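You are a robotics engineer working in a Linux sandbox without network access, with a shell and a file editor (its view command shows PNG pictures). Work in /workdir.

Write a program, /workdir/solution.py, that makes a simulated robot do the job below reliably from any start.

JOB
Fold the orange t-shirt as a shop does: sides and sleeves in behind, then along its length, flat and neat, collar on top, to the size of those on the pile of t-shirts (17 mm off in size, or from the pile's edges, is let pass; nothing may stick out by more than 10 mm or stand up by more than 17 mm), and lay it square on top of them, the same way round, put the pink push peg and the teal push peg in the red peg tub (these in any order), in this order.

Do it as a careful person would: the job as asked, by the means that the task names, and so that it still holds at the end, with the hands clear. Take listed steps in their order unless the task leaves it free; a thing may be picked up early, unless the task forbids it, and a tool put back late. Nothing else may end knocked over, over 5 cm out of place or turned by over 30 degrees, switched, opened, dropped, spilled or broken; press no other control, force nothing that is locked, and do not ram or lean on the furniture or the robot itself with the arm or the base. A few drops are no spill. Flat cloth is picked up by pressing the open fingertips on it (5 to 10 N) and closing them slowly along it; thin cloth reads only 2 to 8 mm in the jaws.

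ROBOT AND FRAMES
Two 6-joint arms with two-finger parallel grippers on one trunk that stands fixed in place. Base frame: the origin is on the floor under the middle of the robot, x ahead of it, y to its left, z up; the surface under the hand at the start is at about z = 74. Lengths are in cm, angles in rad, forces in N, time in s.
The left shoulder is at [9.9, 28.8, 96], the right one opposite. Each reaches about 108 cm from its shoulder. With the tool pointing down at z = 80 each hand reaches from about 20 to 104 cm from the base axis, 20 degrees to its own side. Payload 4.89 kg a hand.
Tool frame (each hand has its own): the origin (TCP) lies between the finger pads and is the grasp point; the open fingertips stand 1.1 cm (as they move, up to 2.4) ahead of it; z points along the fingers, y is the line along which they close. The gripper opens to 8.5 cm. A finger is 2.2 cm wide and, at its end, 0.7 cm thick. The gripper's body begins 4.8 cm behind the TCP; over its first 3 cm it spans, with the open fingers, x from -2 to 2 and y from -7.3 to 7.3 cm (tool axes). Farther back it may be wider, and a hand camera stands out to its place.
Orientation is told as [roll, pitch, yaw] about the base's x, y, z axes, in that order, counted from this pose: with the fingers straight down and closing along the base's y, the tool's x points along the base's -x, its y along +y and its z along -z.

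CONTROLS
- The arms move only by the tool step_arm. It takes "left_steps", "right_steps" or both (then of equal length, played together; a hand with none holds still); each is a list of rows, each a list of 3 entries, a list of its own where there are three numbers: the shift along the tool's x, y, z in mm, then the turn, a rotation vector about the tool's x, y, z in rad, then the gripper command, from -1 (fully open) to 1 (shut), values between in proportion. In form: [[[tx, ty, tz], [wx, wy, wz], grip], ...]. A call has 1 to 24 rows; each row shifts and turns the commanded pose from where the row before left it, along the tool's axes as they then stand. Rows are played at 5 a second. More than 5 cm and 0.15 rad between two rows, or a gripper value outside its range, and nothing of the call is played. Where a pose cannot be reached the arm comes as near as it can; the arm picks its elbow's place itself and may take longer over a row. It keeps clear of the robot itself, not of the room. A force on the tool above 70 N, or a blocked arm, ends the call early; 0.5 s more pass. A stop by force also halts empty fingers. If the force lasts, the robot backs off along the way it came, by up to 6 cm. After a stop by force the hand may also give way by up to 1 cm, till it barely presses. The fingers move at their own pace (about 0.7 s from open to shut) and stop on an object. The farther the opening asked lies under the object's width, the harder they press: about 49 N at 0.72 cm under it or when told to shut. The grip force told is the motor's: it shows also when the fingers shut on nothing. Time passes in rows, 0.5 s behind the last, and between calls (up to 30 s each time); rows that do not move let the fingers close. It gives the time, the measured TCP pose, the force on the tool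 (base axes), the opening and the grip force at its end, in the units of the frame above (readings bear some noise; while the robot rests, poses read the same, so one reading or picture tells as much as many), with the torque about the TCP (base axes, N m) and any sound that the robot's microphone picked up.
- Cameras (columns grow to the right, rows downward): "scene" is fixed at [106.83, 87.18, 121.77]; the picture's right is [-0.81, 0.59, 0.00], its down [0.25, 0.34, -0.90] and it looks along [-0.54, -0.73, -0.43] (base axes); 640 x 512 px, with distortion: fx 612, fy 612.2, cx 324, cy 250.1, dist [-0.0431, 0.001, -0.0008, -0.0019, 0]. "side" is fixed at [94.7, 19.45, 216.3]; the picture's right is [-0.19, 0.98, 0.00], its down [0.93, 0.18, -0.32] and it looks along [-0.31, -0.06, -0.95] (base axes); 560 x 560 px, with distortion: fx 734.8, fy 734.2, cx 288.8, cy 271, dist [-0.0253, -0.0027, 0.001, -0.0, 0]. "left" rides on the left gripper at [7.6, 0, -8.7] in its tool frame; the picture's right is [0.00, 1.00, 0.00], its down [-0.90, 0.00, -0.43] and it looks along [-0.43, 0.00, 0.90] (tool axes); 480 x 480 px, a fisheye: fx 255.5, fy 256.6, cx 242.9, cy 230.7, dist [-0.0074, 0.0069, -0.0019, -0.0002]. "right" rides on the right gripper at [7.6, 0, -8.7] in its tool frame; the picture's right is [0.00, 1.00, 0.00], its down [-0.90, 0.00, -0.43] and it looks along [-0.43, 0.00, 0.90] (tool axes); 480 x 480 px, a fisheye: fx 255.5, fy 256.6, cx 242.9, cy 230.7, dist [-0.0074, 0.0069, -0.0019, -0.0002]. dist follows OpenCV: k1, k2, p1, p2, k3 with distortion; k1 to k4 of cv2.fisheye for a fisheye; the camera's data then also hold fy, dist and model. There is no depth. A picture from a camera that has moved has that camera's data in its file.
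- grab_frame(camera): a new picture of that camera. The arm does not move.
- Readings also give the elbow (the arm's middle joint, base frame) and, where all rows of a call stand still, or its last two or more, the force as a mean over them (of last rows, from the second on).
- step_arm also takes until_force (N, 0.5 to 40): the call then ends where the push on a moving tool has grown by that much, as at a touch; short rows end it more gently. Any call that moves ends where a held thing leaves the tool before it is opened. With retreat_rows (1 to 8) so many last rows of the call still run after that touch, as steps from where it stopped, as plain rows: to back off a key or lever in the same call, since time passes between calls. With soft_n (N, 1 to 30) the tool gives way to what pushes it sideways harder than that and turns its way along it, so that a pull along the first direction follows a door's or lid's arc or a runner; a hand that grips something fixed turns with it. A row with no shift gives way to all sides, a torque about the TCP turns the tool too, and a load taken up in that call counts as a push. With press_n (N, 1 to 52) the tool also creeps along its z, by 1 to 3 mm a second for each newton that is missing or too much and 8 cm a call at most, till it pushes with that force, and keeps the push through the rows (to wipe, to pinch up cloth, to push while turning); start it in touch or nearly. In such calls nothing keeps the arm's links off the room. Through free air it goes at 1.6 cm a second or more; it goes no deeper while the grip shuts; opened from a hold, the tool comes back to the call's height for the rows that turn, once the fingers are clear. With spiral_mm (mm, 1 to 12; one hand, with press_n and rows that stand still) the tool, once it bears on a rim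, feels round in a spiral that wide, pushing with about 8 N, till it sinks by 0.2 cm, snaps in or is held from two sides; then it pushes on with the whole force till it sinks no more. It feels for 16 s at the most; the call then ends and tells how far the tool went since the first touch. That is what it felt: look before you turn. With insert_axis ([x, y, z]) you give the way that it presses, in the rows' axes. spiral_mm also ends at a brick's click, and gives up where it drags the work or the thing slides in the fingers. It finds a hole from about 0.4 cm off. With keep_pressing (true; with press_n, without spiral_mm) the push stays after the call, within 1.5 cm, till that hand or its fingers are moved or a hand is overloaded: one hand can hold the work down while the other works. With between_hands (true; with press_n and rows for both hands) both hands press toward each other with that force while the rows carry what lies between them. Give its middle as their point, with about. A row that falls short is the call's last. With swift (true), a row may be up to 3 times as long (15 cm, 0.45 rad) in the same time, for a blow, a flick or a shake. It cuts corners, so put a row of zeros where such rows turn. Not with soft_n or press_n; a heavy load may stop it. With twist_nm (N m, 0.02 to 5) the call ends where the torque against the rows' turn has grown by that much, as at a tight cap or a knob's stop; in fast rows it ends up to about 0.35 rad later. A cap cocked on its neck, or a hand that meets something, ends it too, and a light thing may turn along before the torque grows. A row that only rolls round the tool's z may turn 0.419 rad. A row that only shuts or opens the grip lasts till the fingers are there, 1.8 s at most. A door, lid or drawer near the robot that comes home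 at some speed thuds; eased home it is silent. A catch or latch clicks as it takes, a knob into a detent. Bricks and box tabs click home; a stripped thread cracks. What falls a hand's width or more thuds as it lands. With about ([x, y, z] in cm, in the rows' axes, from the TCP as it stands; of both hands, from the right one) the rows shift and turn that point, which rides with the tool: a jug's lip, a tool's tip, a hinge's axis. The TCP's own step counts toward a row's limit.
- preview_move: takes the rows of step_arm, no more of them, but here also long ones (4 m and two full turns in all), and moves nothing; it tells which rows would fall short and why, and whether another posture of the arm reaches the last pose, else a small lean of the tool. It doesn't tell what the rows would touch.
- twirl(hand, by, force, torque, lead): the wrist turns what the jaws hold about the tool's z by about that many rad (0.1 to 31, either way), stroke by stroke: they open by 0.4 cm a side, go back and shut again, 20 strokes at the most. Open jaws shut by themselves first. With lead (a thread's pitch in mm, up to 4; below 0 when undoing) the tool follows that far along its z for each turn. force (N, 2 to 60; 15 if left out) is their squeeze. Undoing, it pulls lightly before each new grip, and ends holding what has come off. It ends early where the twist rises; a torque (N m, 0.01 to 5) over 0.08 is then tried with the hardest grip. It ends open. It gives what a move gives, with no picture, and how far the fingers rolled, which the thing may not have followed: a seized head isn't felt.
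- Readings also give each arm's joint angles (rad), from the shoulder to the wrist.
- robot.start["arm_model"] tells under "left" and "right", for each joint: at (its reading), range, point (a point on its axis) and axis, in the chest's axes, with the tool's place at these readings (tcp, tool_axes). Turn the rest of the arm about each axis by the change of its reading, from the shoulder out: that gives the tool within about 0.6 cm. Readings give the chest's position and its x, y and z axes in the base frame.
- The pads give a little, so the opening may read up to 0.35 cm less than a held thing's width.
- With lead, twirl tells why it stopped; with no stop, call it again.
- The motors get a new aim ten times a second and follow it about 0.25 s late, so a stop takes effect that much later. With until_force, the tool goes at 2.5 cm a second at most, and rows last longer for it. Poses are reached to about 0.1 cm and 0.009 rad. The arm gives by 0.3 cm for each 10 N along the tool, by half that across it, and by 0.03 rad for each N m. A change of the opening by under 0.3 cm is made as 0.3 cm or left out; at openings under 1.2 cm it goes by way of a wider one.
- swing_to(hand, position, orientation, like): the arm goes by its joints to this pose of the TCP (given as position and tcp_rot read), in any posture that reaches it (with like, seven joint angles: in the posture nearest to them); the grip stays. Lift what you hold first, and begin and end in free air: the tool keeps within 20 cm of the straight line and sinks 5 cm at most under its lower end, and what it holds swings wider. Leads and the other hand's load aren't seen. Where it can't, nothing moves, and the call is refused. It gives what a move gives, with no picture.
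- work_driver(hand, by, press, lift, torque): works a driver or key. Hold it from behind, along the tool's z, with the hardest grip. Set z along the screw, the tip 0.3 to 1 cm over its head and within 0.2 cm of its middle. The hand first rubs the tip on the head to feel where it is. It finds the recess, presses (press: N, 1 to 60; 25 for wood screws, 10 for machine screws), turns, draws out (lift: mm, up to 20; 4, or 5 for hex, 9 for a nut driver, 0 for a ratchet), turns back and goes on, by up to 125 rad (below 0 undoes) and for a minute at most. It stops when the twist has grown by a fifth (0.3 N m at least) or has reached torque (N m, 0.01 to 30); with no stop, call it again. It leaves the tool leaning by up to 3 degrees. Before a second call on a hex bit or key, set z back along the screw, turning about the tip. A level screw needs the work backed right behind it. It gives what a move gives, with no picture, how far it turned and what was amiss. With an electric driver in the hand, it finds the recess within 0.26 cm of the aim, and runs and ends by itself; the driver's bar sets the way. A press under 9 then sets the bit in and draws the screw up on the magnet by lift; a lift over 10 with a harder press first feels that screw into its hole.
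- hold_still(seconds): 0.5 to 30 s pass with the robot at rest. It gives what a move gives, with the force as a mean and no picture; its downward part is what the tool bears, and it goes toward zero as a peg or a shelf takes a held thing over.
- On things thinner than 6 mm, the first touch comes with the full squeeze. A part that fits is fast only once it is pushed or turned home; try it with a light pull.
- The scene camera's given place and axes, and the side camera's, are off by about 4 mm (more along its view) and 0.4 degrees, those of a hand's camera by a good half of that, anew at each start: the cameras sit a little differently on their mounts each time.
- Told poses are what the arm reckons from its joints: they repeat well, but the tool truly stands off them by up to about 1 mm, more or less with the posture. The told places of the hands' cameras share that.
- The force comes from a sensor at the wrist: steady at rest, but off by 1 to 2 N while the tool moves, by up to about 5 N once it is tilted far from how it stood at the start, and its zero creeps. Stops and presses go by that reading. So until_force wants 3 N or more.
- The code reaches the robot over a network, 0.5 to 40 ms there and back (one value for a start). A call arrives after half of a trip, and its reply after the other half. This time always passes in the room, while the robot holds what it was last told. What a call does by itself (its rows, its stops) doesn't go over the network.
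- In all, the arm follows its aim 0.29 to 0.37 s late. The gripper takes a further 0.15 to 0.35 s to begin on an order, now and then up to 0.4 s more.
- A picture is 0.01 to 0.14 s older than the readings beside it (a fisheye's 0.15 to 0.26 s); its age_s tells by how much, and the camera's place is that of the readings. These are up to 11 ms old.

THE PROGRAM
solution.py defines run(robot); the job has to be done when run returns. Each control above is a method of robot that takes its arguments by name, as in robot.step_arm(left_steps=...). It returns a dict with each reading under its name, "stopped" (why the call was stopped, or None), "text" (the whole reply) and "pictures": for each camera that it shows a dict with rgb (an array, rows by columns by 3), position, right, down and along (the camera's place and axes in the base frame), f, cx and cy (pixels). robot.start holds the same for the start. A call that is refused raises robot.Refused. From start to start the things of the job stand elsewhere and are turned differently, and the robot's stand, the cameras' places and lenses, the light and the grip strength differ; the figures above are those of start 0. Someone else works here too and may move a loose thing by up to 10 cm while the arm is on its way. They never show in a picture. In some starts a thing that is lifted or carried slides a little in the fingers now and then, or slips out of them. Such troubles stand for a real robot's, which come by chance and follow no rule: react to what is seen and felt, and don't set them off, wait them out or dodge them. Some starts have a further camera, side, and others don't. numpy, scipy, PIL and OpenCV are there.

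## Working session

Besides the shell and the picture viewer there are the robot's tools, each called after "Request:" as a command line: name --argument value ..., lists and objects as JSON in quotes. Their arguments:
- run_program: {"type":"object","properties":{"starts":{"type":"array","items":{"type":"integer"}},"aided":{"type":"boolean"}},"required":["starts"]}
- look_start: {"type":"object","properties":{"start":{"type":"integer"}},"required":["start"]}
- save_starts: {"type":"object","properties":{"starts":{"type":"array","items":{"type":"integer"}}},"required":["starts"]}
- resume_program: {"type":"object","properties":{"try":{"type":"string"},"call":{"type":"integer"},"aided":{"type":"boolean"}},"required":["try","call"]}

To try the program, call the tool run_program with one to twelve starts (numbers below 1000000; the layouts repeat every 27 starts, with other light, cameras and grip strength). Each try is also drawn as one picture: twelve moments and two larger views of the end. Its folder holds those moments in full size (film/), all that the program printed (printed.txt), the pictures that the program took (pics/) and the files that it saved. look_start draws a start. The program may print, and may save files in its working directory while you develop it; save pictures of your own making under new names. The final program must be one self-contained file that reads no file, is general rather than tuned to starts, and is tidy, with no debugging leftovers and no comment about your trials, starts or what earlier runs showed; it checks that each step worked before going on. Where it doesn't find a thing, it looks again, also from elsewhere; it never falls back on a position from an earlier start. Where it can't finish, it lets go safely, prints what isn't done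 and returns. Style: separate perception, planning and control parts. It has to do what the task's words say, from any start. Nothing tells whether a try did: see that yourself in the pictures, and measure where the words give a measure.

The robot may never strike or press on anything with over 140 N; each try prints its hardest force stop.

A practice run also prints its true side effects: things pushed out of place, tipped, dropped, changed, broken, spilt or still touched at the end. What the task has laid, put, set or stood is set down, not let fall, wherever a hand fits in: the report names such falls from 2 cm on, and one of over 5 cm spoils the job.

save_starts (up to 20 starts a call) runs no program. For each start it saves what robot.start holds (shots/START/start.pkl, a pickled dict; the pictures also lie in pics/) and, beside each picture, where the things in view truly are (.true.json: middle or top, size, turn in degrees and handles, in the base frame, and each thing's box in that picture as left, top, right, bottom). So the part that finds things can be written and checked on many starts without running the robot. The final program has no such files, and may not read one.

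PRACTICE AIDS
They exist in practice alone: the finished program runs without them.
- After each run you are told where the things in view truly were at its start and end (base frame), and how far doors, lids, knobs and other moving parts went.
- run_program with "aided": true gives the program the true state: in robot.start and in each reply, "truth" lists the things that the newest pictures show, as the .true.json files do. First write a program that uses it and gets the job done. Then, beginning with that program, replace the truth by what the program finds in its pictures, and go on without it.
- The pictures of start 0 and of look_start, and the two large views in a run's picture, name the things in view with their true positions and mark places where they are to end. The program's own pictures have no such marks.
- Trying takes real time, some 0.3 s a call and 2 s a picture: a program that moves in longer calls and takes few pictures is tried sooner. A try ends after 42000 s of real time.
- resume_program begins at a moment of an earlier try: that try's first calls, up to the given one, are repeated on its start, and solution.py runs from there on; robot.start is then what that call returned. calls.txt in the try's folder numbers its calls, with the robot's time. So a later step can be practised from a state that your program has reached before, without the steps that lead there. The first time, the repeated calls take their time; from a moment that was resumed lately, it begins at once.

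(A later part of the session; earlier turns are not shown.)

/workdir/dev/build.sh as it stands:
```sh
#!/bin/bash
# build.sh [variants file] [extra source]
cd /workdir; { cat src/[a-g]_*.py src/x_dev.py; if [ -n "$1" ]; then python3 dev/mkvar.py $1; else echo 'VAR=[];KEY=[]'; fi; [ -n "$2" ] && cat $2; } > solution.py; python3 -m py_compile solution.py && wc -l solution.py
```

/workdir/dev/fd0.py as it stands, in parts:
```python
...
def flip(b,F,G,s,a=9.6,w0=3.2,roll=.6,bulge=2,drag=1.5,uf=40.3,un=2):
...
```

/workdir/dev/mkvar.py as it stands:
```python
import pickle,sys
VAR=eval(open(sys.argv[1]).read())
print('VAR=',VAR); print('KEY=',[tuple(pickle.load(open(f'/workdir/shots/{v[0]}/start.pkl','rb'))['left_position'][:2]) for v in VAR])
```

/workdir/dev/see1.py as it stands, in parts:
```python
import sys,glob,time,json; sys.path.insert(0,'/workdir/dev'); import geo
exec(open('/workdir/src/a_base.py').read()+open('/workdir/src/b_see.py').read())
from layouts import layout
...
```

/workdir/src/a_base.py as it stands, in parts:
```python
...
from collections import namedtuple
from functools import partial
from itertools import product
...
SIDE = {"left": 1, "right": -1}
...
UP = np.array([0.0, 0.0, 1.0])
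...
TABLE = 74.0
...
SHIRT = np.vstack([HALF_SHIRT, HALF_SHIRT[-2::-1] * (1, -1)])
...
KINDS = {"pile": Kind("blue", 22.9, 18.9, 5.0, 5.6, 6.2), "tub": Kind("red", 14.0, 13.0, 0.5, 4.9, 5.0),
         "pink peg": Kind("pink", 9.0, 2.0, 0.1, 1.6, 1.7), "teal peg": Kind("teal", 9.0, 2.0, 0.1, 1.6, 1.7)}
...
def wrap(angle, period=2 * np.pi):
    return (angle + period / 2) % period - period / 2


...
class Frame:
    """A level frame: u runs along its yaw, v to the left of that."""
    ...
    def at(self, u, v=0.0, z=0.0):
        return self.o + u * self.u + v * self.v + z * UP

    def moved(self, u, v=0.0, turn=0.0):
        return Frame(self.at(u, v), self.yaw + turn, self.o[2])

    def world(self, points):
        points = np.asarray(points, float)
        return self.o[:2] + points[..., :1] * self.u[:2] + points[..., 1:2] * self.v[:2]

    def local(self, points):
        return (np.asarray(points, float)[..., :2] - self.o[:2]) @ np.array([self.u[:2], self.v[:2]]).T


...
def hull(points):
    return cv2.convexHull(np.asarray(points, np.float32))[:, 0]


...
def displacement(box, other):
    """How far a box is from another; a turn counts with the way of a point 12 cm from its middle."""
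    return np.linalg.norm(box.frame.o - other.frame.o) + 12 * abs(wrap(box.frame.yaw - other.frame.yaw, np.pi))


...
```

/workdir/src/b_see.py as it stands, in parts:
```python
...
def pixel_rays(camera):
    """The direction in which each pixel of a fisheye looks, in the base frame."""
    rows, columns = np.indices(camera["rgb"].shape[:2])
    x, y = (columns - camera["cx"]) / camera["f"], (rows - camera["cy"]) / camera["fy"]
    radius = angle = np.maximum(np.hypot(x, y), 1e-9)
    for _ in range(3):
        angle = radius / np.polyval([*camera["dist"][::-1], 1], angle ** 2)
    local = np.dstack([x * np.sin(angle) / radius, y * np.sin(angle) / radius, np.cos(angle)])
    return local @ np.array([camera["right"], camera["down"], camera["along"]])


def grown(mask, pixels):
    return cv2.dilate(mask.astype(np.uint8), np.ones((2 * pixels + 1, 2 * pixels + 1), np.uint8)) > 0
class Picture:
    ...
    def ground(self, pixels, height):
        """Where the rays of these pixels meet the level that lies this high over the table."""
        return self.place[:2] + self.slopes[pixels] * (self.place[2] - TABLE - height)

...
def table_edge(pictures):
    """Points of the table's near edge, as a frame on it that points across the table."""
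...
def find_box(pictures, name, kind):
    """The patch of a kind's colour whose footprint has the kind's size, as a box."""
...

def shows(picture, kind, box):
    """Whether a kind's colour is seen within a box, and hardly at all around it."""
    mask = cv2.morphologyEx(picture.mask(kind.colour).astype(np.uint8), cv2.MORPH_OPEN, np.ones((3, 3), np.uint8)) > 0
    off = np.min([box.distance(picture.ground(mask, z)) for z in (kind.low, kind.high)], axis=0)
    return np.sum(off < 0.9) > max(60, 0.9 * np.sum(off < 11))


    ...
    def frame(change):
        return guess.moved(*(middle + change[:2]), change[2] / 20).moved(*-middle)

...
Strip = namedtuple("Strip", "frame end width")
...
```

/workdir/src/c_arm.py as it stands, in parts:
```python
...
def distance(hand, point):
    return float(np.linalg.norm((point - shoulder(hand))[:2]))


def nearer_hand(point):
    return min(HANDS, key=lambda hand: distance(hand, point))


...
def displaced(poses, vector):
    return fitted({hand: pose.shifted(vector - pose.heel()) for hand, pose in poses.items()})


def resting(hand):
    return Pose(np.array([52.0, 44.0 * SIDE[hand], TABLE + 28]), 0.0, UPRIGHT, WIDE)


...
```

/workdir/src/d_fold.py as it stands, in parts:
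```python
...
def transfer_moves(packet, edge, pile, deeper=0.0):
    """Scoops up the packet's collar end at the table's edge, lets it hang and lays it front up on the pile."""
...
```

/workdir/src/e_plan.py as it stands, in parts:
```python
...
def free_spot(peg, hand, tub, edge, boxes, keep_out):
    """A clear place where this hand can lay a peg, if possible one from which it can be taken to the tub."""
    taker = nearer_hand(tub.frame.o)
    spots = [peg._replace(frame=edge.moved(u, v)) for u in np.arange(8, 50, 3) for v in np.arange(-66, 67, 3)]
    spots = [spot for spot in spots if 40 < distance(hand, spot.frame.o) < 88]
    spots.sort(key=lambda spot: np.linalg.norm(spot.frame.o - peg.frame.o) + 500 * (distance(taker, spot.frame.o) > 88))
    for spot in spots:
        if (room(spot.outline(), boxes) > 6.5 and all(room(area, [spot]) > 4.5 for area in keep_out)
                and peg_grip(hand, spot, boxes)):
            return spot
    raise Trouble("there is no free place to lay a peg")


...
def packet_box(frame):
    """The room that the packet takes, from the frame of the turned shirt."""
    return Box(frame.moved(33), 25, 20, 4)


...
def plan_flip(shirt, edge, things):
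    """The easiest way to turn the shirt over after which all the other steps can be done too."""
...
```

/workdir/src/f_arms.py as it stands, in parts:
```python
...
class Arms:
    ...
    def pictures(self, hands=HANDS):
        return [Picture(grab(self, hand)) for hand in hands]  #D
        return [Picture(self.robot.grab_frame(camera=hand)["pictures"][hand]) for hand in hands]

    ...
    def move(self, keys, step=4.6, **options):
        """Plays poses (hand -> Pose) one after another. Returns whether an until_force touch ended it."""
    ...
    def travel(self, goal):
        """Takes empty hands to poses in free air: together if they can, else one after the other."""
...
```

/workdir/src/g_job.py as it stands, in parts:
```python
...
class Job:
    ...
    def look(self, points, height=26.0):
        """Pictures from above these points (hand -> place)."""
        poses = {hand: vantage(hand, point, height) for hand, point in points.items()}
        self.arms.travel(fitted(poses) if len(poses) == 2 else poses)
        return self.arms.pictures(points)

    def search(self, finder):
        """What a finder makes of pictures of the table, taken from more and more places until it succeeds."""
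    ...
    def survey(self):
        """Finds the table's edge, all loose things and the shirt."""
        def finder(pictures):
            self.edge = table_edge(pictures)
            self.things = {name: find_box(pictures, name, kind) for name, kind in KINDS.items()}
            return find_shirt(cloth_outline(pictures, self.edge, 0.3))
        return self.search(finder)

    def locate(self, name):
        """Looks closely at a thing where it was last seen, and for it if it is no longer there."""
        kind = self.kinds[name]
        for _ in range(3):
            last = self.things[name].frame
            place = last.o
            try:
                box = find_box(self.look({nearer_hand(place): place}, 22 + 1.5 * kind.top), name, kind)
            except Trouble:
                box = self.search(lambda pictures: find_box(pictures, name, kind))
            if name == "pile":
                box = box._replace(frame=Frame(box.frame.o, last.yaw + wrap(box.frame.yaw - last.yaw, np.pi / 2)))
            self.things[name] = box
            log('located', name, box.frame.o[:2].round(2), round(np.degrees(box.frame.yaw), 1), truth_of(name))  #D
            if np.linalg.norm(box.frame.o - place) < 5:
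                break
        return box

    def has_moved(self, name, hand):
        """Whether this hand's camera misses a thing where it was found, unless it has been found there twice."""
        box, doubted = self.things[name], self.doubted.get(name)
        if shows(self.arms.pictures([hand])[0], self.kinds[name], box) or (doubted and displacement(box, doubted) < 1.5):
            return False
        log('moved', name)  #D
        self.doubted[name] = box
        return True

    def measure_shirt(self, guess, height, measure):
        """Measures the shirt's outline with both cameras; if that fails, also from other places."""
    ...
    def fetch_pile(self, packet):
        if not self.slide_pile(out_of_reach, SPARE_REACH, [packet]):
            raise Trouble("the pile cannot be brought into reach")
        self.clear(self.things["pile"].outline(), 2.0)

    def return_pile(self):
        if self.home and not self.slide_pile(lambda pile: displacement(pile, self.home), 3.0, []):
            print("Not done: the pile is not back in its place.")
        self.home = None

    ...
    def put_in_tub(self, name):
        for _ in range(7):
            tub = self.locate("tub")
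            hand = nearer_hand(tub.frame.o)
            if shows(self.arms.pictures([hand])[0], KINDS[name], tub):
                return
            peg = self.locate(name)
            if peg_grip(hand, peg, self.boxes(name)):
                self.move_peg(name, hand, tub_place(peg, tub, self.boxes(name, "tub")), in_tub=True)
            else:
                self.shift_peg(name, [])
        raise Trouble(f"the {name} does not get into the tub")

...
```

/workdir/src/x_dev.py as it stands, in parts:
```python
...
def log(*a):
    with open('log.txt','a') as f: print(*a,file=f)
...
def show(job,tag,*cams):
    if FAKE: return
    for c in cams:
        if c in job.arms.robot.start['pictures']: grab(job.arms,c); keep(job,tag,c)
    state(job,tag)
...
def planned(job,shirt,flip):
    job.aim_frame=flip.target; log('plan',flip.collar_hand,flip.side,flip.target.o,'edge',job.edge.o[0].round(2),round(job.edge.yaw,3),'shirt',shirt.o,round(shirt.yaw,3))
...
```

```bash
cd /workdir && (timeout 560 python3 dev/fake3.py -m > /tmp/m.txt 2>&1 &) ; sed 's#/tmp/fk#/tmp/fk2#g' dev/fake3.py > /tmp/fake3b.py; timeout 560 python3 /tmp/fake3b.py 2>&1 | cut -c1-200; sleep 20; echo; cut -c1-220 /tmp/m.txt
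```

```text
0 t161 calls 73 pics 30 stage 4 pile 0.0 pegs [[0.1, -1.9], [-0.0, 1.9]] [] 5s
Stopped because the pink peg does not get into the tub. Not done: putting the pink peg in the tub; putting the teal peg in the tub.
1 t212 calls 103 pics 58 stage 4 pile 0.6 pegs [[0.0, -1.9], [78.4, 6.2]] [] 10s
2 t228 calls 100 pics 43 stage 4 pile 0.7 pegs [[-0.0, -1.9], [0.0, 1.9]] [] 7s
3 t227 calls 103 pics 44 stage 4 pile 0.8 pegs [[0.0, -1.9], [-0.0, 1.9]] [] 7s
4 t218 calls 96 pics 39 stage 4 pile 0.8 pegs [[-0.0, -1.9], [0.1, 1.9]] [] 7s
5 t164 calls 70 pics 28 stage 4 pile 0.0 pegs [[-0.0, -1.9], [0.1, 1.9]] [] 5s
6 t211 calls 94 pics 41 stage 4 pile 0.6 pegs [[-0.0, -1.9], [-0.0, 1.9]] [] 6s
Stopped because the pink peg does not get into the tub. Not done: putting the pink peg in the tub; putting the teal peg in the tub.
7 t196 calls 100 pics 56 stage 4 pile 0.6 pegs [[-0.0, -1.9], [57.4, 10.4]] [] 8s
8 t203 calls 90 pics 38 stage 4 pile 2.8 pegs [[-0.0, -1.9], [0.0, 1.9]] [] 6s
9 t201 calls 89 pics 38 stage 4 pile 0.9 pegs [[0.0, -1.9], [-0.0, 1.9]] [] 7s
10 t219 calls 96 pics 40 stage 4 pile 0.6 pegs [[0.0, 1.9], [0.0, -1.9]] [] 7s
Stopped because the pink peg does not get into the tub. Not done: putting the pink peg in the tub; putting the teal peg in the tub.
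11 t242 calls 127 pics 67 stage 4 pile 0.8 pegs [[0.0, 1.9], [74.5, -4.5]] [] 11s
Stopped because the pink peg does not get into the tub. Not done: putting the pink peg in the tub; putting the teal peg in the tub.
12 t190 calls 97 pics 54 stage 4 pile 0.6 pegs [[0.0, -1.9], [57.0, 18.3]] [] 8s
Stopped because there is no free way for the arms. Not done: folding the shirt onto the pile; putting the pink peg in the tub; putting the teal peg in the tub.
The hands are not back at rest: there is no free way for the arms.
13 t95 calls 43 pics 13 stage 3 pile 0.0 pegs [[19.2, -5.0], [14.5, -17.5]] [] 4s
Stopped because there is no free way for the arms. Not done: folding the shirt onto the pile; putting the pink peg in the tub; putting the teal peg in the tub.
The hands are not back at rest: there is no free way for the arms.
14 t20 calls 11 pics 6 stage 0 pile 0.0 pegs [[-9.6, -16.4], [15.0, -26.3]] [] 2s
15 t201 calls 90 pics 36 stage 4 pile 0.8 pegs [[0.0, -1.9], [-0.0, 1.9]] ['pile high'] 6s
16 t220 calls 102 pics 44 stage 4 pile 0.7 pegs [[0.0, -1.9], [0.0, 1.9]] [] 7s
17 t226 calls 103 pics 44 stage 4 pile 1.7 pegs [[0.0, -1.9], [-0.1, 1.9]] [] 7s
18 t219 calls 102 pics 44 stage 4 pile 0.7 pegs [[-0.0, -1.9], [-0.0, 1.9]] [] 6s
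19 t199 calls 93 pics 43 stage 4 pile 1.0 pegs [[0.1, -1.9], [0.0, 1.9]] [] 6s
20 t165 calls 73 pics 30 stage 4 pile 0.0 pegs [[0.0, -1.9], [0.0, 1.9]] [] 4s
21 t216 calls 100 pics 41 stage 4 pile 0.8 pegs [[0.0, 1.9], [-0.0, -1.9]] [] 6s
22 t209 calls 93 pics 41 stage 4 pile 0.7 pegs [[-0.0, 1.9], [0.1, -1.9]] [] 6s
23 t214 calls 102 pics 44 stage 4 pile 0.6 pegs [[-0.0, 1.9], [0.1, -1.9]] [] 6s
24 t209 calls 95 pics 41 stage 4 pile 1.0 pegs [[0.0, 1.9], [0.0, -1.9]] [] 7s
25 t213 calls 101 pics 42 stage 4 pile 0.7 pegs [[-0.0, 1.9], [-0.0, -1.9]] [] 6s
26 t223 calls 102 pics 43 stage 4 pile 0.8 pegs [[0.0, 1.9], [-0.0, -1.9]] [] 6s

0 t176 calls 84 pics 36 stage 4 pile 0.0 pegs [[0.0, -1.9], [-0.0, 1.9]] ['(moved teal peg @4)', 'slipped'] 6s
Stopped because the pink peg does not get into the tub. Not done: putting the pink peg in the tub; putting the teal peg in the tub.
1 t226 calls 108 pics 58 stage 4 pile 0.6 pegs [[0.0, -1.9], [69.2, 9.4]] ['(moved teal peg @3)', 'hit teal peg@4', 'pile hits teal peg', 'slipped'] 10s
2 t232 calls 99 pics 43 stage 4 pile 0.8 pegs [[0.0, -1.9], [-0.0, 1.9]] ['(moved pink peg @4)', 'slipped'] 7s
3 t228 calls 104 pics 45 stage 4 pile 0.8 pegs [[0.0, -1.9], [-0.0, 1.9]] ['(moved tub @4)', 'slipped'] 7s
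Not done: the pile is not back in its place.
4 t211 calls 95 pics 41 stage 4 pile 37.9 pegs [[-0.0, -1.9], [0.0, 1.9]] ['(moved pile @4)', 'slipped'] 8s
5 t185 calls 81 pics 35 stage 4 pile 0.0 pegs [[-0.0, -1.9], [0.1, 1.9]] ['(moved pile @4)', 'slipped'] 5s
6 t231 calls 106 pics 49 stage 4 pile 0.6 pegs [[-0.0, -1.9], [0.1, 1.9]] ['(moved teal peg @3)', 'slipped'] 7s
Stopped because the pink peg does not get into the tub. Not done: putting the pink peg in the tub; putting the teal peg in the tub.
7 t207 calls 105 pics 56 stage 4 pile 0.6 pegs [[-0.0, -1.9], [60.8, 18.9]] ['(moved teal peg @4)', 'slipped'] 8s
8 t221 calls 101 pics 44 stage 4 pile 2.8 pegs [[0.0, 1.9], [0.0, -1.9]] ['(moved pink peg @3)', 'slipped'] 6s
9 t223 calls 101 pics 43 stage 4 pile 1.0 pegs [[0.0, -1.9], [-0.0, 1.9]] ['(moved pile @1)', 'slipped'] 7s
Stopped because the teal peg is in the way. Not done: folding the shirt onto the pile; putting the pink peg in the tub; putting the teal peg in the tub.
10 t171 calls 84 pics 34 stage 4 pile 0.0 pegs [[-6.4, -14.8], [59.6, -37.7]] ['(moved pile @4)'] 6s
Stopped because the pink peg does not get into the tub. Not done: putting the pink peg in the tub; putting the teal peg in the tub.
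11 t256 calls 138 pics 72 stage 4 pile 0.8 pegs [[-0.0, 1.9], [77.1, -8.9]] ['(moved tub @0)', 'slipped'] 12s
Stopped because the pink peg does not get into the tub. Not done: putting the pink peg in the tub; putting the teal peg in the tub.
12 t204 calls 103 pics 55 stage 4 pile 0.6 pegs [[-0.0, -1.9], [57.0, 18.3]] ['(moved pink peg @4)', 'slipped'] 8s
Stopped because there is no free way for the arms. Not done: folding the shirt onto the pile; putting the pink peg in the tub; putting the teal peg in the tub.
The hands are not back at rest: there is no free way for the arms.
13 t118 calls 54 pics 19 stage 3 pile 0.0 pegs [[19.2, -5.0], [14.5, -17.5]] ['slipped'] 4s
Stopped because there is no free way for the arms. Not done: folding the shirt onto the pile; putting the pink peg in the tub; putting the teal peg in the tub.
The hands are not back at rest: there is no free way for the arms.
14 t19 calls 10 pics 6 stage 0 pile 0.0 pegs [[-9.6, -16.4], [50.1, -19.2]] ['slipped'] 2s
15 t212 calls 100 pics 40 stage 4 pile 0.8 pegs [[0.0, -1.9], [-0.0, 1.9]] ['(moved teal peg @4)', 'pile high', 'slipped'] 6s
16 t236 calls 113 pics 49 stage 4 pile 0.7 pegs [[0.0, -1.9], [0.0, 1.9]] ['(moved teal peg @1)', 'slipped'] 7s
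Stopped because the teal peg is in the way. Not done: folding the shirt onto the pile; putting the pink peg in the tub; putting the teal peg in the tub.
17 t30 calls 20 pics 12 stage 0 pile 0.0 pegs [[-5.1, -11.2], [71.7, -5.8]] ['slipped'] 2s
18 t223 calls 104 pics 47 stage 4 pile 0.8 pegs [[0.0, -1.9], [0.0, 1.9]] ['(moved pink peg @4)', 'slipped'] 7s
19 t199 calls 93 pics 43 stage 4 pile 1.0 pegs [[-0.2, -4.8], [0.0, -1.9]] ['(moved pink peg @3)', 'hit pink peg@4', 'slipped'] 6s
20 t179 calls 83 pics 35 stage 4 pile 0.0 pegs [[0.0, -1.9], [0.0, 1.9]] ['slipped'] 5s
Stopped because the pile cannot be brought into reach. Not done: folding the shirt onto the pile; putting the pink peg in the tub; putting the teal peg in the tub.
21 t128 calls 64 pics 24 stage 3 pile 1.0 pegs [[8.9, -15.2], [61.2, -11.1]] ['(moved pile @1)', 'slipped'] 4s
22 t216 calls 96 pics 45 stage 4 pile 0.7 pegs [[0.0, 1.9], [0.1, -1.9]] ['(moved pink peg @4)', 'slipped'] 7s
23 t215 calls 102 pics 45 stage 4 pile 0.5 pegs [[-0.0, 1.9], [0.0, -1.9]] ['(moved teal peg @0)', 'slipped'] 6s
24 t231 calls 108 pics 49 stage 4 pile 1.0 pegs [[0.0, 1.9], [0.0, -1.9]] ['(moved pink peg @2)', 'slipped'] 8s
25 t231 calls 112 pics 48 stage 4 pile 0.7 pegs [[-0.0, 1.9], [-0.0, -1.9]] ['(moved tub @3)', 'slipped'] 7s
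26 t223 calls 102 pics 43 stage 4 pile 0.8 pegs [[-0.6, -1.2], [-0.0, -1.9]] ['(moved pink peg @3)', 'slipped'] 6s
```

```bash
cd /workdir && cat > dev/sub.py <<'EOF'
def sub(path,*pairs):
    path='/workdir/'+path; s=open(path).read()
    for a,b in zip(pairs[::2],pairs[1::2]):
        assert s.count(a)==1,(path,a,s.count(a)); s=s.replace(a,b)
    open(path,'w').write(s)
def between(path,a,b,new):
    path='/workdir/'+path; s=open(path).read(); i=s.index(a); j=s.index(b,i) if b else len(s); open(path,'w').write(s[:i]+new+s[j:])
EOF
PYTHONPATH=dev python3 - <<'EOF'
from sub import *
sub('src/b_see.py','def shows(picture, kind, box):','def shows(picture, edge, kind, box):','''    off = np.min([box''','''    mask &= edge.local(picture.ground(Ellipsis, kind.low))[..., 0] > 0
    off = np.min([box''','np.sum(off < 11)','np.sum(off < 4)')
sub('src/g_job.py','shows(self.arms.pictures([hand])[0], self.kinds[name], box) or','shows(self.arms.pictures([hand])[0], self.edge, self.kinds[name], box) or','[0], KINDS[name], tub)','[0], self.edge, KINDS[name], tub)',
'''        return self.arms.pictures(points)
''','''        pictures = self.arms.pictures(points)
        for name, last in self.things.items():
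            with suppress(Trouble):
                box = self.find(pictures, name)
                if displacement(box, last) > 3:
                    self.things[name] = box
                    log('noticed', name, box.frame.o)  #D
        return pictures

    def find(self, pictures, name):
        box = find_box(pictures, name, self.kinds[name])
        if name in self.things and box.width > 0.75 * box.length:
            last = self.things[name].frame.yaw
            return box._replace(frame=Frame(box.frame.o, last + wrap(box.frame.yaw - last, np.pi / 2)))
        return box
''')
between('src/g_job.py','        kind = self.kinds[name]\n','            self.things[name] = box\n            log(\'located','''        for _ in range(3):
            place = self.things[name].frame.o
            try:
                box = self.find(self.look({nearer_hand(place): place}, 22 + 1.5 * self.kinds[name].top), name)
            except Trouble:
                box = self.search(partial(self.find, name=name))
''')
sub('src/a_base.py','from functools','from contextlib import suppress\nfrom functools')
EOF
dev/build.sh; python3 dev/fake3.py 13 14 | cut -c1-200; grep -B4 -A14 -m1 TROUBLE /tmp/fk/log.txt | cut -c1-220; grep -A100 '===== 14' /tmp/fk/log.txt | grep -B4 -A14 -m1 TROUBLE | cut -c1-220
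```

```text
1351 solution.py
Stopped because there is no free way for the arms. Not done: folding the shirt onto the pile; putting the pink peg in the tub; putting the teal peg in the tub.
The hands are not back at rest: there is no free way for the arms.
13 t95 calls 43 pics 13 stage 3 pile 0.0 pegs [[19.2, -5.0], [14.5, -17.5]] [] 4s
Stopped because there is no free way for the arms. Not done: folding the shirt onto the pile; putting the pink peg in the tub; putting the teal peg in the tub.
The hands are not back at rest: there is no free way for the arms.
14 t20 calls 11 pics 6 stage 0 pile 0.0 pegs [[-9.6, -16.4], [15.0, -26.3]] [] 2s
t=90.3  | l [51.98, 44.0, 104.41] [0.0, 0.0, 0.0] F[0.0, 0.0, 0.0] w8.50 g0 | r [54.16, 24.04, 85.22] [0.0, -0.001, 0.129] F[0.0, 0.0, 0.0] w1.90 g0
t=91.2  | l [51.98, 44.0, 104.41] [0.0, 0.0, 0.0] F[0.0, 0.0, 0.0] w8.50 g0 | r [53.77, 30.0, 85.21] [0.0, 0.0, 0.0] F[0.0, 0.0, 0.0] w1.90 g0
t=93.1 touch | l [51.98, 44.0, 104.41] [0.0, 0.0, 0.0] F[0.0, 0.0, 0.0] w8.50 g0 | r [53.76, 30.0, 76.61] [0.0, 0.0, 0.0] F[0.0, 0.0, 0.0] w1.90 g0
t=94.2  | l [51.98, 44.0, 104.41] [0.0, 0.0, 0.0] F[0.0, 0.0, 0.0] w8.50 g0 | r [53.76, 30.0, 76.71] [0.0, 0.0, 0.0] F[0.0, 0.0, 0.0] w3.00 g0
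TROUBLE there is no free way for the arms
Traceback (most recent call last):
  File "/workdir/solution.py", line 1279, in attempt
    step()
    ~~~~^^
  File "/workdir/solution.py", line 1267, in do_shirt
    self.fetch_pile(packet_box(crease.moved(-21)))
    ~~~~~~~~~~~~~~~^^^^^^^^^^^^^^^^^^^^^^^^^^^^^^^
  File "/workdir/solution.py", line 1174, in fetch_pile
    if not self.slide_pile(out_of_reach, SPARE_REACH, [packet]):
           ~~~~~~~~~~~~~~~^^^^^^^^^^^^^^^^^^^^^^^^^^^^^^^^^^^^^
  File "/workdir/solution.py", line 1164, in slide_pile
    self.clear(push.swept, 1.5)
    ~~~~~~~~~~^^^^^^^^^^^^^^^^^
  File "/workdir/solution.py", line 1248, in clear
t=12.5  | l [52.0, 44.0, 104.4] [0.0, 0.0, 0.0] F[0.0, 0.0, 0.0] w8.50 g0 | r [64.33, -22.62, 76.75] [-0.0, 0.0, -0.284] F[0.0, 0.0, 0.0] w1.90 g0
t=16.8  | l [52.0, 44.0, 104.4] [0.0, 0.0, 0.0] F[0.0, 0.0, 0.0] w8.50 g0 | r [53.76, 30.0, 78.99] [-0.0, 0.0, 0.0] F[0.0, 0.0, 0.0] w1.90 g0
t=17.9 touch | l [52.0, 44.0, 104.4] [0.0, 0.0, 0.0] F[0.0, 0.0, 0.0] w8.50 g0 | r [53.76, 30.0, 76.71] [-0.0, 0.0, 0.0] F[0.0, 0.0, 0.0] w1.90 g0
t=19.0  | l [52.0, 44.0, 104.4] [0.0, 0.0, 0.0] F[0.0, 0.0, 0.0] w8.50 g0 | r [53.76, 30.0, 76.81] [-0.0, 0.0, 0.0] F[0.0, 0.0, 0.0] w3.00 g0
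TROUBLE there is no free way for the arms
Traceback (most recent call last):
  File "/workdir/solution.py", line 1279, in attempt
    step()
    ~~~~^^
  File "/workdir/solution.py", line 1266, in do_shirt
    crease = self.halve(self.turn_in(self.turn_over()))
                                     ~~~~~~~~~~~~~~^^
  File "/workdir/solution.py", line 1084, in turn_over
    self.clear(self.cloth[1], PEG_ROOM)
    ~~~~~~~~~~^^^^^^^^^^^^^^^^^^^^^^^^^
  File "/workdir/solution.py", line 1248, in clear
    self.shift_peg(name, [area, *self.cloth])
    ~~~~~~~~~~~~~~^^^^^^^^^^^^^^^^^^^^^^^^^^^
  File "/workdir/solution.py", line 1237, in shift_peg
```

```bash
cd /workdir && PYTHONPATH=dev python3 - <<'EOF'
from sub import *
sub('src/c_arm.py','[52.0, 44.0 * SIDE[hand], TABLE + 28]','[52.0, 54.0 * SIDE[hand], TABLE + 28]')
sub('src/e_plan.py','''    spots.sort(key=lambda spot: np.linalg.norm(spot.frame.o - peg.frame.o) + 500 * (distance(taker, spot.frame.o) > 88))
''','''    detour = 20 if keep_out else 200
    spots.sort(key=lambda spot: np.linalg.norm(spot.frame.o - peg.frame.o) + detour * (distance(taker, spot.frame.o) > 86))
''')
EOF
dev/build.sh;  sed 's#/tmp/fk#/tmp/fk2#g' dev/fake3.py > /tmp/fake3b.py; (timeout 560 python3 dev/fake3.py -m > /tmp/m.txt 2>&1 &) ; timeout 560 python3 /tmp/fake3b.py 2>&1 | grep -v '4 pile [012].. pegs .*\] \[\] ' | cut -c1-200; sleep 25; echo; cut -c1-220 /tmp/m.txt
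```

```text
1352 solution.py
15 t202 calls 90 pics 36 stage 4 pile 0.7 pegs [[0.0, -1.9], [-0.0, 1.9]] ['pile high'] 6s

0 t174 calls 81 pics 33 stage 4 pile 0.0 pegs [[0.0, -1.9], [-0.0, 1.9]] ['(moved teal peg @4)', 'slipped'] 6s
1 t245 calls 114 pics 48 stage 4 pile 0.6 pegs [[0.0, -1.9], [0.0, 1.9]] ['(moved teal peg @3)', 'slipped'] 9s
2 t268 calls 130 pics 54 stage 4 pile 0.7 pegs [[-0.0, -1.9], [0.0, 1.9]] ['(moved pink peg @3)', 'slipped'] 8s
3 t225 calls 102 pics 43 stage 4 pile 0.8 pegs [[-0.0, -1.9], [-0.0, 1.9]] ['(moved tub @4)', 'slipped'] 7s
Not done: the pile is not back in its place.
4 t219 calls 94 pics 41 stage 4 pile 37.9 pegs [[-0.0, -1.9], [0.0, 1.9]] ['(moved pile @4)', 'slipped'] 8s
5 t187 calls 81 pics 35 stage 4 pile 0.0 pegs [[-0.0, -1.9], [0.1, 1.9]] ['(moved pile @4)', 'slipped'] 5s
6 t232 calls 105 pics 49 stage 4 pile 0.6 pegs [[-0.0, -1.9], [0.0, 1.9]] ['(moved teal peg @3)', 'slipped'] 7s
7 t203 calls 90 pics 38 stage 4 pile 0.6 pegs [[-0.0, -1.9], [0.0, 1.9]] ['(moved teal peg @4)', 'slipped'] 6s
8 t217 calls 97 pics 40 stage 4 pile 2.8 pegs [[-0.0, 1.9], [0.0, -1.9]] ['(moved pink peg @3)', 'slipped'] 6s
9 t223 calls 100 pics 40 stage 4 pile 1.0 pegs [[-0.0, -1.9], [-0.0, 1.9]] ['(moved pile @0)', 'slipped'] 7s
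Stopped because the teal peg is in the way. Not done: folding the shirt onto the pile; putting the pink peg in the tub; putting the teal peg in the tub.
10 t171 calls 83 pics 33 stage 4 pile 0.0 pegs [[-6.4, -14.8], [59.6, -37.7]] ['(moved pile @4)'] 6s
11 t266 calls 128 pics 54 stage 4 pile 0.8 pegs [[0.1, 1.9], [0.1, -1.9]] ['(moved tub @0)', 'slipped'] 10s
12 t202 calls 87 pics 37 stage 4 pile 0.6 pegs [[-0.0, -1.9], [0.0, 1.9]] ['(moved pink peg @4)', 'slipped'] 6s
13 t249 calls 116 pics 48 stage 4 pile 12.8 pegs [[0.0, -1.9], [0.0, 1.9]] ['(moved pile @3)', 'slipped'] 8s
14 t219 calls 93 pics 39 stage 4 pile 1.3 pegs [[-0.0, -1.9], [0.0, 1.9]] ['(moved pile @0)', 'slipped'] 7s
15 t214 calls 99 pics 39 stage 4 pile 0.8 pegs [[0.0, -1.9], [0.0, 1.9]] ['(moved teal peg @4)', 'pile high', 'slipped'] 6s
16 t232 calls 110 pics 46 stage 4 pile 0.7 pegs [[-0.0, -1.9], [-0.0, 1.9]] ['(moved teal peg @1)', 'slipped'] 7s
Stopped because the teal peg is in the way. Not done: folding the shirt onto the pile; putting the pink peg in the tub; putting the teal peg in the tub.
17 t31 calls 20 pics 12 stage 0 pile 0.0 pegs [[-5.1, -11.2], [71.7, -5.8]] ['slipped'] 2s
18 t223 calls 102 pics 45 stage 4 pile 0.8 pegs [[0.0, -1.9], [-0.0, 1.9]] ['(moved pink peg @4)', 'slipped'] 6s
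19 t180 calls 78 pics 34 stage 4 pile 1.0 pegs [[-0.2, -4.8], [0.0, 1.9]] ['(moved pink peg @3)', 'slipped'] 5s
Stopped because the pink peg does not get into the tub. Not done: putting the pink peg in the tub; putting the teal peg in the tub.
20 t178 calls 93 pics 48 stage 4 pile 0.0 pegs [[-0.2, -9.6], [75.2, -4.2]] ['(moved pink peg @4)', 'slipped'] 7s
Stopped because the pile cannot be brought into reach. Not done: folding the shirt onto the pile; putting the pink peg in the tub; putting the teal peg in the tub.
21 t129 calls 64 pics 24 stage 3 pile 1.0 pegs [[8.9, -15.2], [61.2, -11.1]] ['(moved pile @1)', 'slipped'] 4s
22 t212 calls 94 pics 43 stage 4 pile 0.7 pegs [[-0.0, 1.9], [0.0, -1.9]] ['(moved pink peg @4)', 'slipped'] 6s
23 t232 calls 113 pics 49 stage 4 pile 0.6 pegs [[0.0, 1.9], [-0.0, -1.9]] ['(moved teal peg @0)', 'slipped'] 7s
24 t223 calls 101 pics 43 stage 4 pile 1.0 pegs [[-0.0, 1.9], [0.0, -1.9]] ['(moved pink peg @2)', 'slipped'] 7s
25 t231 calls 110 pics 46 stage 4 pile 0.7 pegs [[-0.0, 1.9], [0.0, -1.9]] ['(moved tub @3)', 'slipped'] 6s
26 t217 calls 97 pics 38 stage 4 pile 0.8 pegs [[-0.6, -4.4], [-0.0, 1.9]] ['(moved pink peg @3)', 'slipped'] 6s
```

```bash
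cd /workdir && cat > dev/x_dry.py <<'EOF'
def DEV(job,steps):
    def dry():
        shirt=job.survey(); shirt=job.measure_shirt(shirt,.3,find_shirt); flip=plan_flip(shirt,job.edge,job.things); planned(job,shirt,flip); job.cloth=[hull(shirt.world(SHIRT))]
        job.fetch_pile(packet_box(flip.target)); pile=job.locate('pile'); G=flip.target
        edge=table_edge(job.look({nearer_hand(G.at(33)):G.at(33)},24)); log('edge',edge.at(0,G.o[1]),edge.yaw)
        m=transfer_moves(Strip(G.moved(21),np.poly1d([0.,0]),np.poly1d([18.6])),edge,pile); a=job.arms
        a.travel(displaced(m.approach[0],11*UP)); a.move(m.approach,3); show(job,'T0',*ALL); a.move(m.close,1); show(job,'T1',*ALL); a.move(m.lift,3.2); a.move(m.lay,2.2); show(job,'T3',*ALL); a.move(m.release,3)
        job.return_pile()
        sp=job.shift_peg; job.shift_peg=lambda n,k:sp(n,k or job.cloth)
    return [('dry',dry)]+steps[1:]
EOF
sed -i 's/detour = 20 if keep_out else 200/detour = 20 if len(keep_out) > 1 else 200/' src/e_plan.py; dev/build.sh "" dev/x_dry.py
```

```text
1362 solution.py
```

Request:
run_program --starts '[5,7,25,13,21,15]' --aided true

```text
start 5: the program ran to its end; ended at 109 s after 68 calls; force stops 0; side effects: none; picture: runs/015_start5/film.png
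truly, at the start (base frame, cm): orange t-shirt middle [68.6, 5.1, 74.2], its own corners (two of the hem, then the upper outer ends) [[43.6, 18.8, 74.2], [47.7, -14.3, 74.2], [83.1, -18.6, 74.3], [76.9, 31.5, 74.3]], the middle of its top edge [88.7, 7.5, 74.2], 100% lying open; pink push peg middle [56.0, 49.1, 74.8], turned -80.0 degrees; red peg tub top [77.8, 42.5, 74.4], turned -104.0 degrees; teal push peg middle [64.8, -17.4, 74.8], turned -157.0 degrees; red peg tub middle [77.8, 42.5, 76.5], turned -104.0 degrees; folded blue t-shirt middle [65.6, -40.3, 79.2], turned -60.0 degrees; folded yellow t-shirt middle [65.8, -40.0, 77.1], turned -59.0 degrees
truly, at the end (base frame, cm): orange t-shirt middle [68.6, 5.1, 74.2], its own corners (two of the hem, then the upper outer ends) [[43.6, 18.8, 74.2], [47.7, -14.3, 74.2], [83.1, -18.6, 74.3], [76.9, 31.5, 74.3]], the middle of its top edge [88.7, 7.5, 74.2], 100% lying open; pink push peg middle [75.6, 43.2, 75.2], turned 76.0 degrees; red peg tub top [77.8, 42.5, 74.4], turned -104.0 degrees; teal push peg middle [79.3, 41.9, 75.2], turned -103.0 degrees; folded blue t-shirt middle [65.6, -40.3, 79.2], turned -60.0 degrees; folded yellow t-shirt middle [65.8, -40.0, 77.1], turned -59.0 degrees; folded green t-shirt middle [65.7, -40.9, 75.0], turned -62.0 degrees; red peg tub middle [77.8, 42.5, 76.5], turned -104.0 degrees

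start 7: the program ran to its end; ended at 132 s after 83 calls; force stops 0; side effects: none; picture: runs/015_start7/film.png
truly, at the start (base frame, cm): orange t-shirt middle [72.5, -3.7, 74.2], its own corners (two of the hem, then the upper outer ends) [[46.7, 8.5, 74.2], [52.7, -24.3, 74.2], [88.3, -26.5, 74.3], [79.2, 23.2, 74.3]], the middle of its top edge [92.5, 0.0, 74.2], 100% lying open; pink push peg middle [50.5, 42.0, 74.8], turned 116.0 degrees; red peg tub top [56.1, 25.1, 74.4], turned -108.0 degrees; teal push peg middle [48.3, -32.7, 74.8], turned 98.0 degrees; red peg tub middle [56.1, 25.1, 76.5], turned -108.0 degrees; folded blue t-shirt middle [72.8, -46.8, 79.2], turned -70.0 degrees; folded yellow t-shirt middle [73.1, -46.4, 77.1], turned -69.0 degrees; folded green t-shirt middle [72.8, -46.9, 75.0], turned -71.0 degrees
truly, at the end (base frame, cm): orange t-shirt middle [72.5, -3.7, 74.2], its own corners (two of the hem, then the upper outer ends) [[46.7, 8.5, 74.2], [52.7, -24.3, 74.2], [88.3, -26.5, 74.3], [79.2, 23.2, 74.3]], the middle of its top edge [92.5, 0.0, 74.2], 100% lying open; pink push peg middle [54.5, 26.2, 75.2], turned 72.0 degrees; red peg tub top [56.1, 25.1, 74.4], turned -108.0 degrees; teal push peg middle [57.8, 24.2, 75.2], turned 71.0 degrees; folded blue t-shirt middle [72.0, -46.1, 79.2], turned -70.0 degrees; folded yellow t-shirt middle [72.3, -45.6, 77.1], turned -69.0 degrees; folded green t-shirt middle [72.1, -45.9, 75.0], turned -71.0 degrees; red peg tub middle [56.1, 25.1, 76.5], turned -108.0 degrees

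start 25: the program ran to its end; ended at 149 s after 97 calls; force stops 0; side effects: none; picture: runs/015_start25/film.png
truly, at the start (base frame, cm): orange t-shirt middle [70.6, 2.0, 74.2], its own corners (two of the hem, then the upper outer ends) [[45.1, 14.8, 74.2], [50.3, -18.1, 74.2], [85.9, -21.1, 74.3], [78.0, 28.7, 74.3]], the middle of its top edge [90.6, 5.2, 74.2], 100% lying open; pink push peg middle [64.9, 44.3, 74.8], turned 128.0 degrees; red peg tub top [59.6, 26.4, 74.4], turned -89.0 degrees; teal push peg middle [48.1, -37.8, 74.8], turned 18.0 degrees; red peg tub middle [59.6, 26.4, 76.5], turned -89.0 degrees; folded blue t-shirt middle [68.7, -42.5, 79.2], turned -93.0 degrees; folded yellow t-shirt middle [69.2, -42.2, 77.1], turned -92.0 degrees; folded green t-shirt middle [68.6, -43.0, 75.0], turned -95.0 degrees
truly, at the end (base frame, cm): orange t-shirt middle [70.6, 2.0, 74.2], its own corners (two of the hem, then the upper outer ends) [[45.1, 14.8, 74.2], [50.3, -18.1, 74.2], [85.9, -21.1, 74.3], [78.0, 28.7, 74.3]], the middle of its top edge [90.6, 5.2, 74.2], 100% lying open; pink push peg middle [61.6, 26.0, 75.2], turned 91.0 degrees; red peg tub top [59.6, 26.3, 74.4], turned -89.0 degrees; teal push peg middle [57.8, 25.3, 75.2], turned -89.0 degrees; folded blue t-shirt middle [67.7, -41.9, 79.2], turned -93.0 degrees; folded yellow t-shirt middle [68.2, -41.6, 77.1], turned -92.0 degrees; folded green t-shirt middle [67.7, -42.2, 75.0], turned -94.0 degrees; red peg tub middle [59.6, 26.3, 76.5], turned -89.0 degrees

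start 13: the program ran to its end; ended at 221 s after 128 calls; force stops 0; side effects: none; picture: runs/015_start13/film.png
truly, at the start (base frame, cm): orange t-shirt middle [73.6, 0.1, 74.2], its own corners (two of the hem, then the upper outer ends) [[48.6, 13.8, 74.2], [52.6, -19.3, 74.2], [88.1, -23.6, 74.3], [81.9, 26.5, 74.3]], the middle of its top edge [93.7, 2.5, 74.2], 100% lying open; pink push peg middle [65.1, 23.0, 74.8], turned 18.0 degrees; red peg tub top [73.7, 40.9, 74.4], turned -101.0 degrees; teal push peg middle [58.5, -38.5, 74.8], turned 85.0 degrees; red peg tub middle [73.7, 40.9, 76.5], turned -101.0 degrees; folded blue t-shirt middle [76.8, -43.2, 79.2], turned -59.0 degrees; folded yellow t-shirt middle [76.9, -43.0, 77.1], turned -58.0 degrees
truly, at the end (base frame, cm): orange t-shirt middle [73.6, 0.1, 74.2], its own corners (two of the hem, then the upper outer ends) [[48.6, 13.8, 74.2], [52.6, -19.3, 74.2], [88.1, -23.6, 74.3], [81.9, 26.5, 74.3]], the middle of its top edge [93.7, 2.5, 74.2], 100% lying open; pink push peg middle [72.0, 41.1, 75.2], turned 79.0 degrees; red peg tub top [73.7, 40.9, 74.4], turned -101.0 degrees; teal push peg middle [75.8, 40.6, 75.2], turned 79.0 degrees; folded blue t-shirt middle [76.6, -43.5, 79.2], turned -60.0 degrees; folded yellow t-shirt middle [76.7, -43.2, 77.1], turned -58.0 degrees; red peg tub middle [73.7, 40.9, 76.5], turned -101.0 degrees; folded green t-shirt middle [76.4, -43.6, 75.0], turned -60.0 degrees

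start 21: the program ran to its end; ended at 133 s after 83 calls; force stops 0; side effects: none; picture: runs/015_start21/film.png
truly, at the start (base frame, cm): orange t-shirt middle [67.2, 2.4, 74.2], its own corners (two of the hem, then the upper outer ends) [[42.0, 15.7, 74.2], [46.5, -17.3, 74.2], [82.0, -21.1, 74.3], [75.2, 28.9, 74.3]], the middle of its top edge [87.3, 5.1, 74.2], 100% lying open; pink push peg middle [48.4, 26.7, 74.8], turned 62.0 degrees; red peg tub top [63.1, 36.4, 74.4], turned -87.0 degrees; teal push peg middle [56.0, -22.7, 74.8], turned -6.0 degrees; red peg tub middle [63.1, 36.4, 76.5], turned -87.0 degrees; folded blue t-shirt middle [70.5, -43.4, 79.2], turned -110.0 degrees; folded yellow t-shirt middle [71.0, -43.2, 77.1], turned -109.0 degrees; folded green t-shirt middle [70.3, -43.4, 75.0], turned -112.0 degrees
truly, at the end (base frame, cm): orange t-shirt middle [67.2, 2.4, 74.2], its own corners (two of the hem, then the upper outer ends) [[42.0, 15.7, 74.2], [46.5, -17.3, 74.2], [82.0, -21.1, 74.3], [75.2, 28.9, 74.3]], the middle of its top edge [87.3, 5.1, 74.2], 100% lying open; pink push peg middle [65.1, 35.6, 75.2], turned -88.0 degrees; red peg tub top [63.1, 36.4, 74.4], turned -87.0 degrees; teal push peg middle [61.3, 36.1, 75.2], turned -86.0 degrees; folded blue t-shirt middle [69.3, -43.4, 79.2], turned -109.0 degrees; folded yellow t-shirt middle [69.8, -43.2, 77.1], turned -108.0 degrees; red peg tub middle [63.1, 36.4, 76.5], turned -87.0 degrees; folded green t-shirt middle [69.6, -43.7, 75.0], turned -109.0 degrees

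start 15: the program ran to its end; ended at 134 s after 84 calls; force stops 0; side effects: none; picture: runs/015_start15/film.png
truly, at the start (base frame, cm): orange t-shirt middle [73.6, 5.1, 74.2], its own corners (two of the hem, then the upper outer ends) [[48.6, 18.8, 74.2], [52.6, -14.3, 74.2], [88.1, -18.6, 74.3], [81.9, 31.5, 74.3]], the middle of its top edge [93.7, 7.5, 74.2], 100% lying open; pink push peg middle [61.6, 30.7, 74.8], turned -121.0 degrees; red peg tub top [80.1, 47.1, 74.4], turned -94.0 degrees; teal push peg middle [53.8, -20.4, 74.8], turned 40.0 degrees; red peg tub middle [80.1, 47.1, 76.5], turned -94.0 degrees
truly, at the end (base frame, cm): orange t-shirt middle [73.6, 5.1, 74.2], its own corners (two of the hem, then the upper outer ends) [[48.6, 18.8, 74.2], [52.6, -14.3, 74.2], [88.1, -18.6, 74.3], [81.9, 31.5, 74.3]], the middle of its top edge [93.7, 7.5, 74.2], 100% lying open; pink push peg middle [78.0, 47.3, 75.2], turned -94.0 degrees; red peg tub top [80.1, 47.1, 74.4], turned -94.0 degrees; teal push peg middle [81.8, 46.5, 75.2], turned -95.0 degrees; folded blue t-shirt middle [70.8, -38.7, 79.2], turned -97.0 degrees; folded yellow t-shirt middle [71.4, -38.7, 77.1], turned -96.0 degrees; folded green t-shirt middle [70.9, -39.3, 75.0], turned -98.0 degrees; red peg tub middle [80.1, 47.1, 76.5], turned -94.0 degrees
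```

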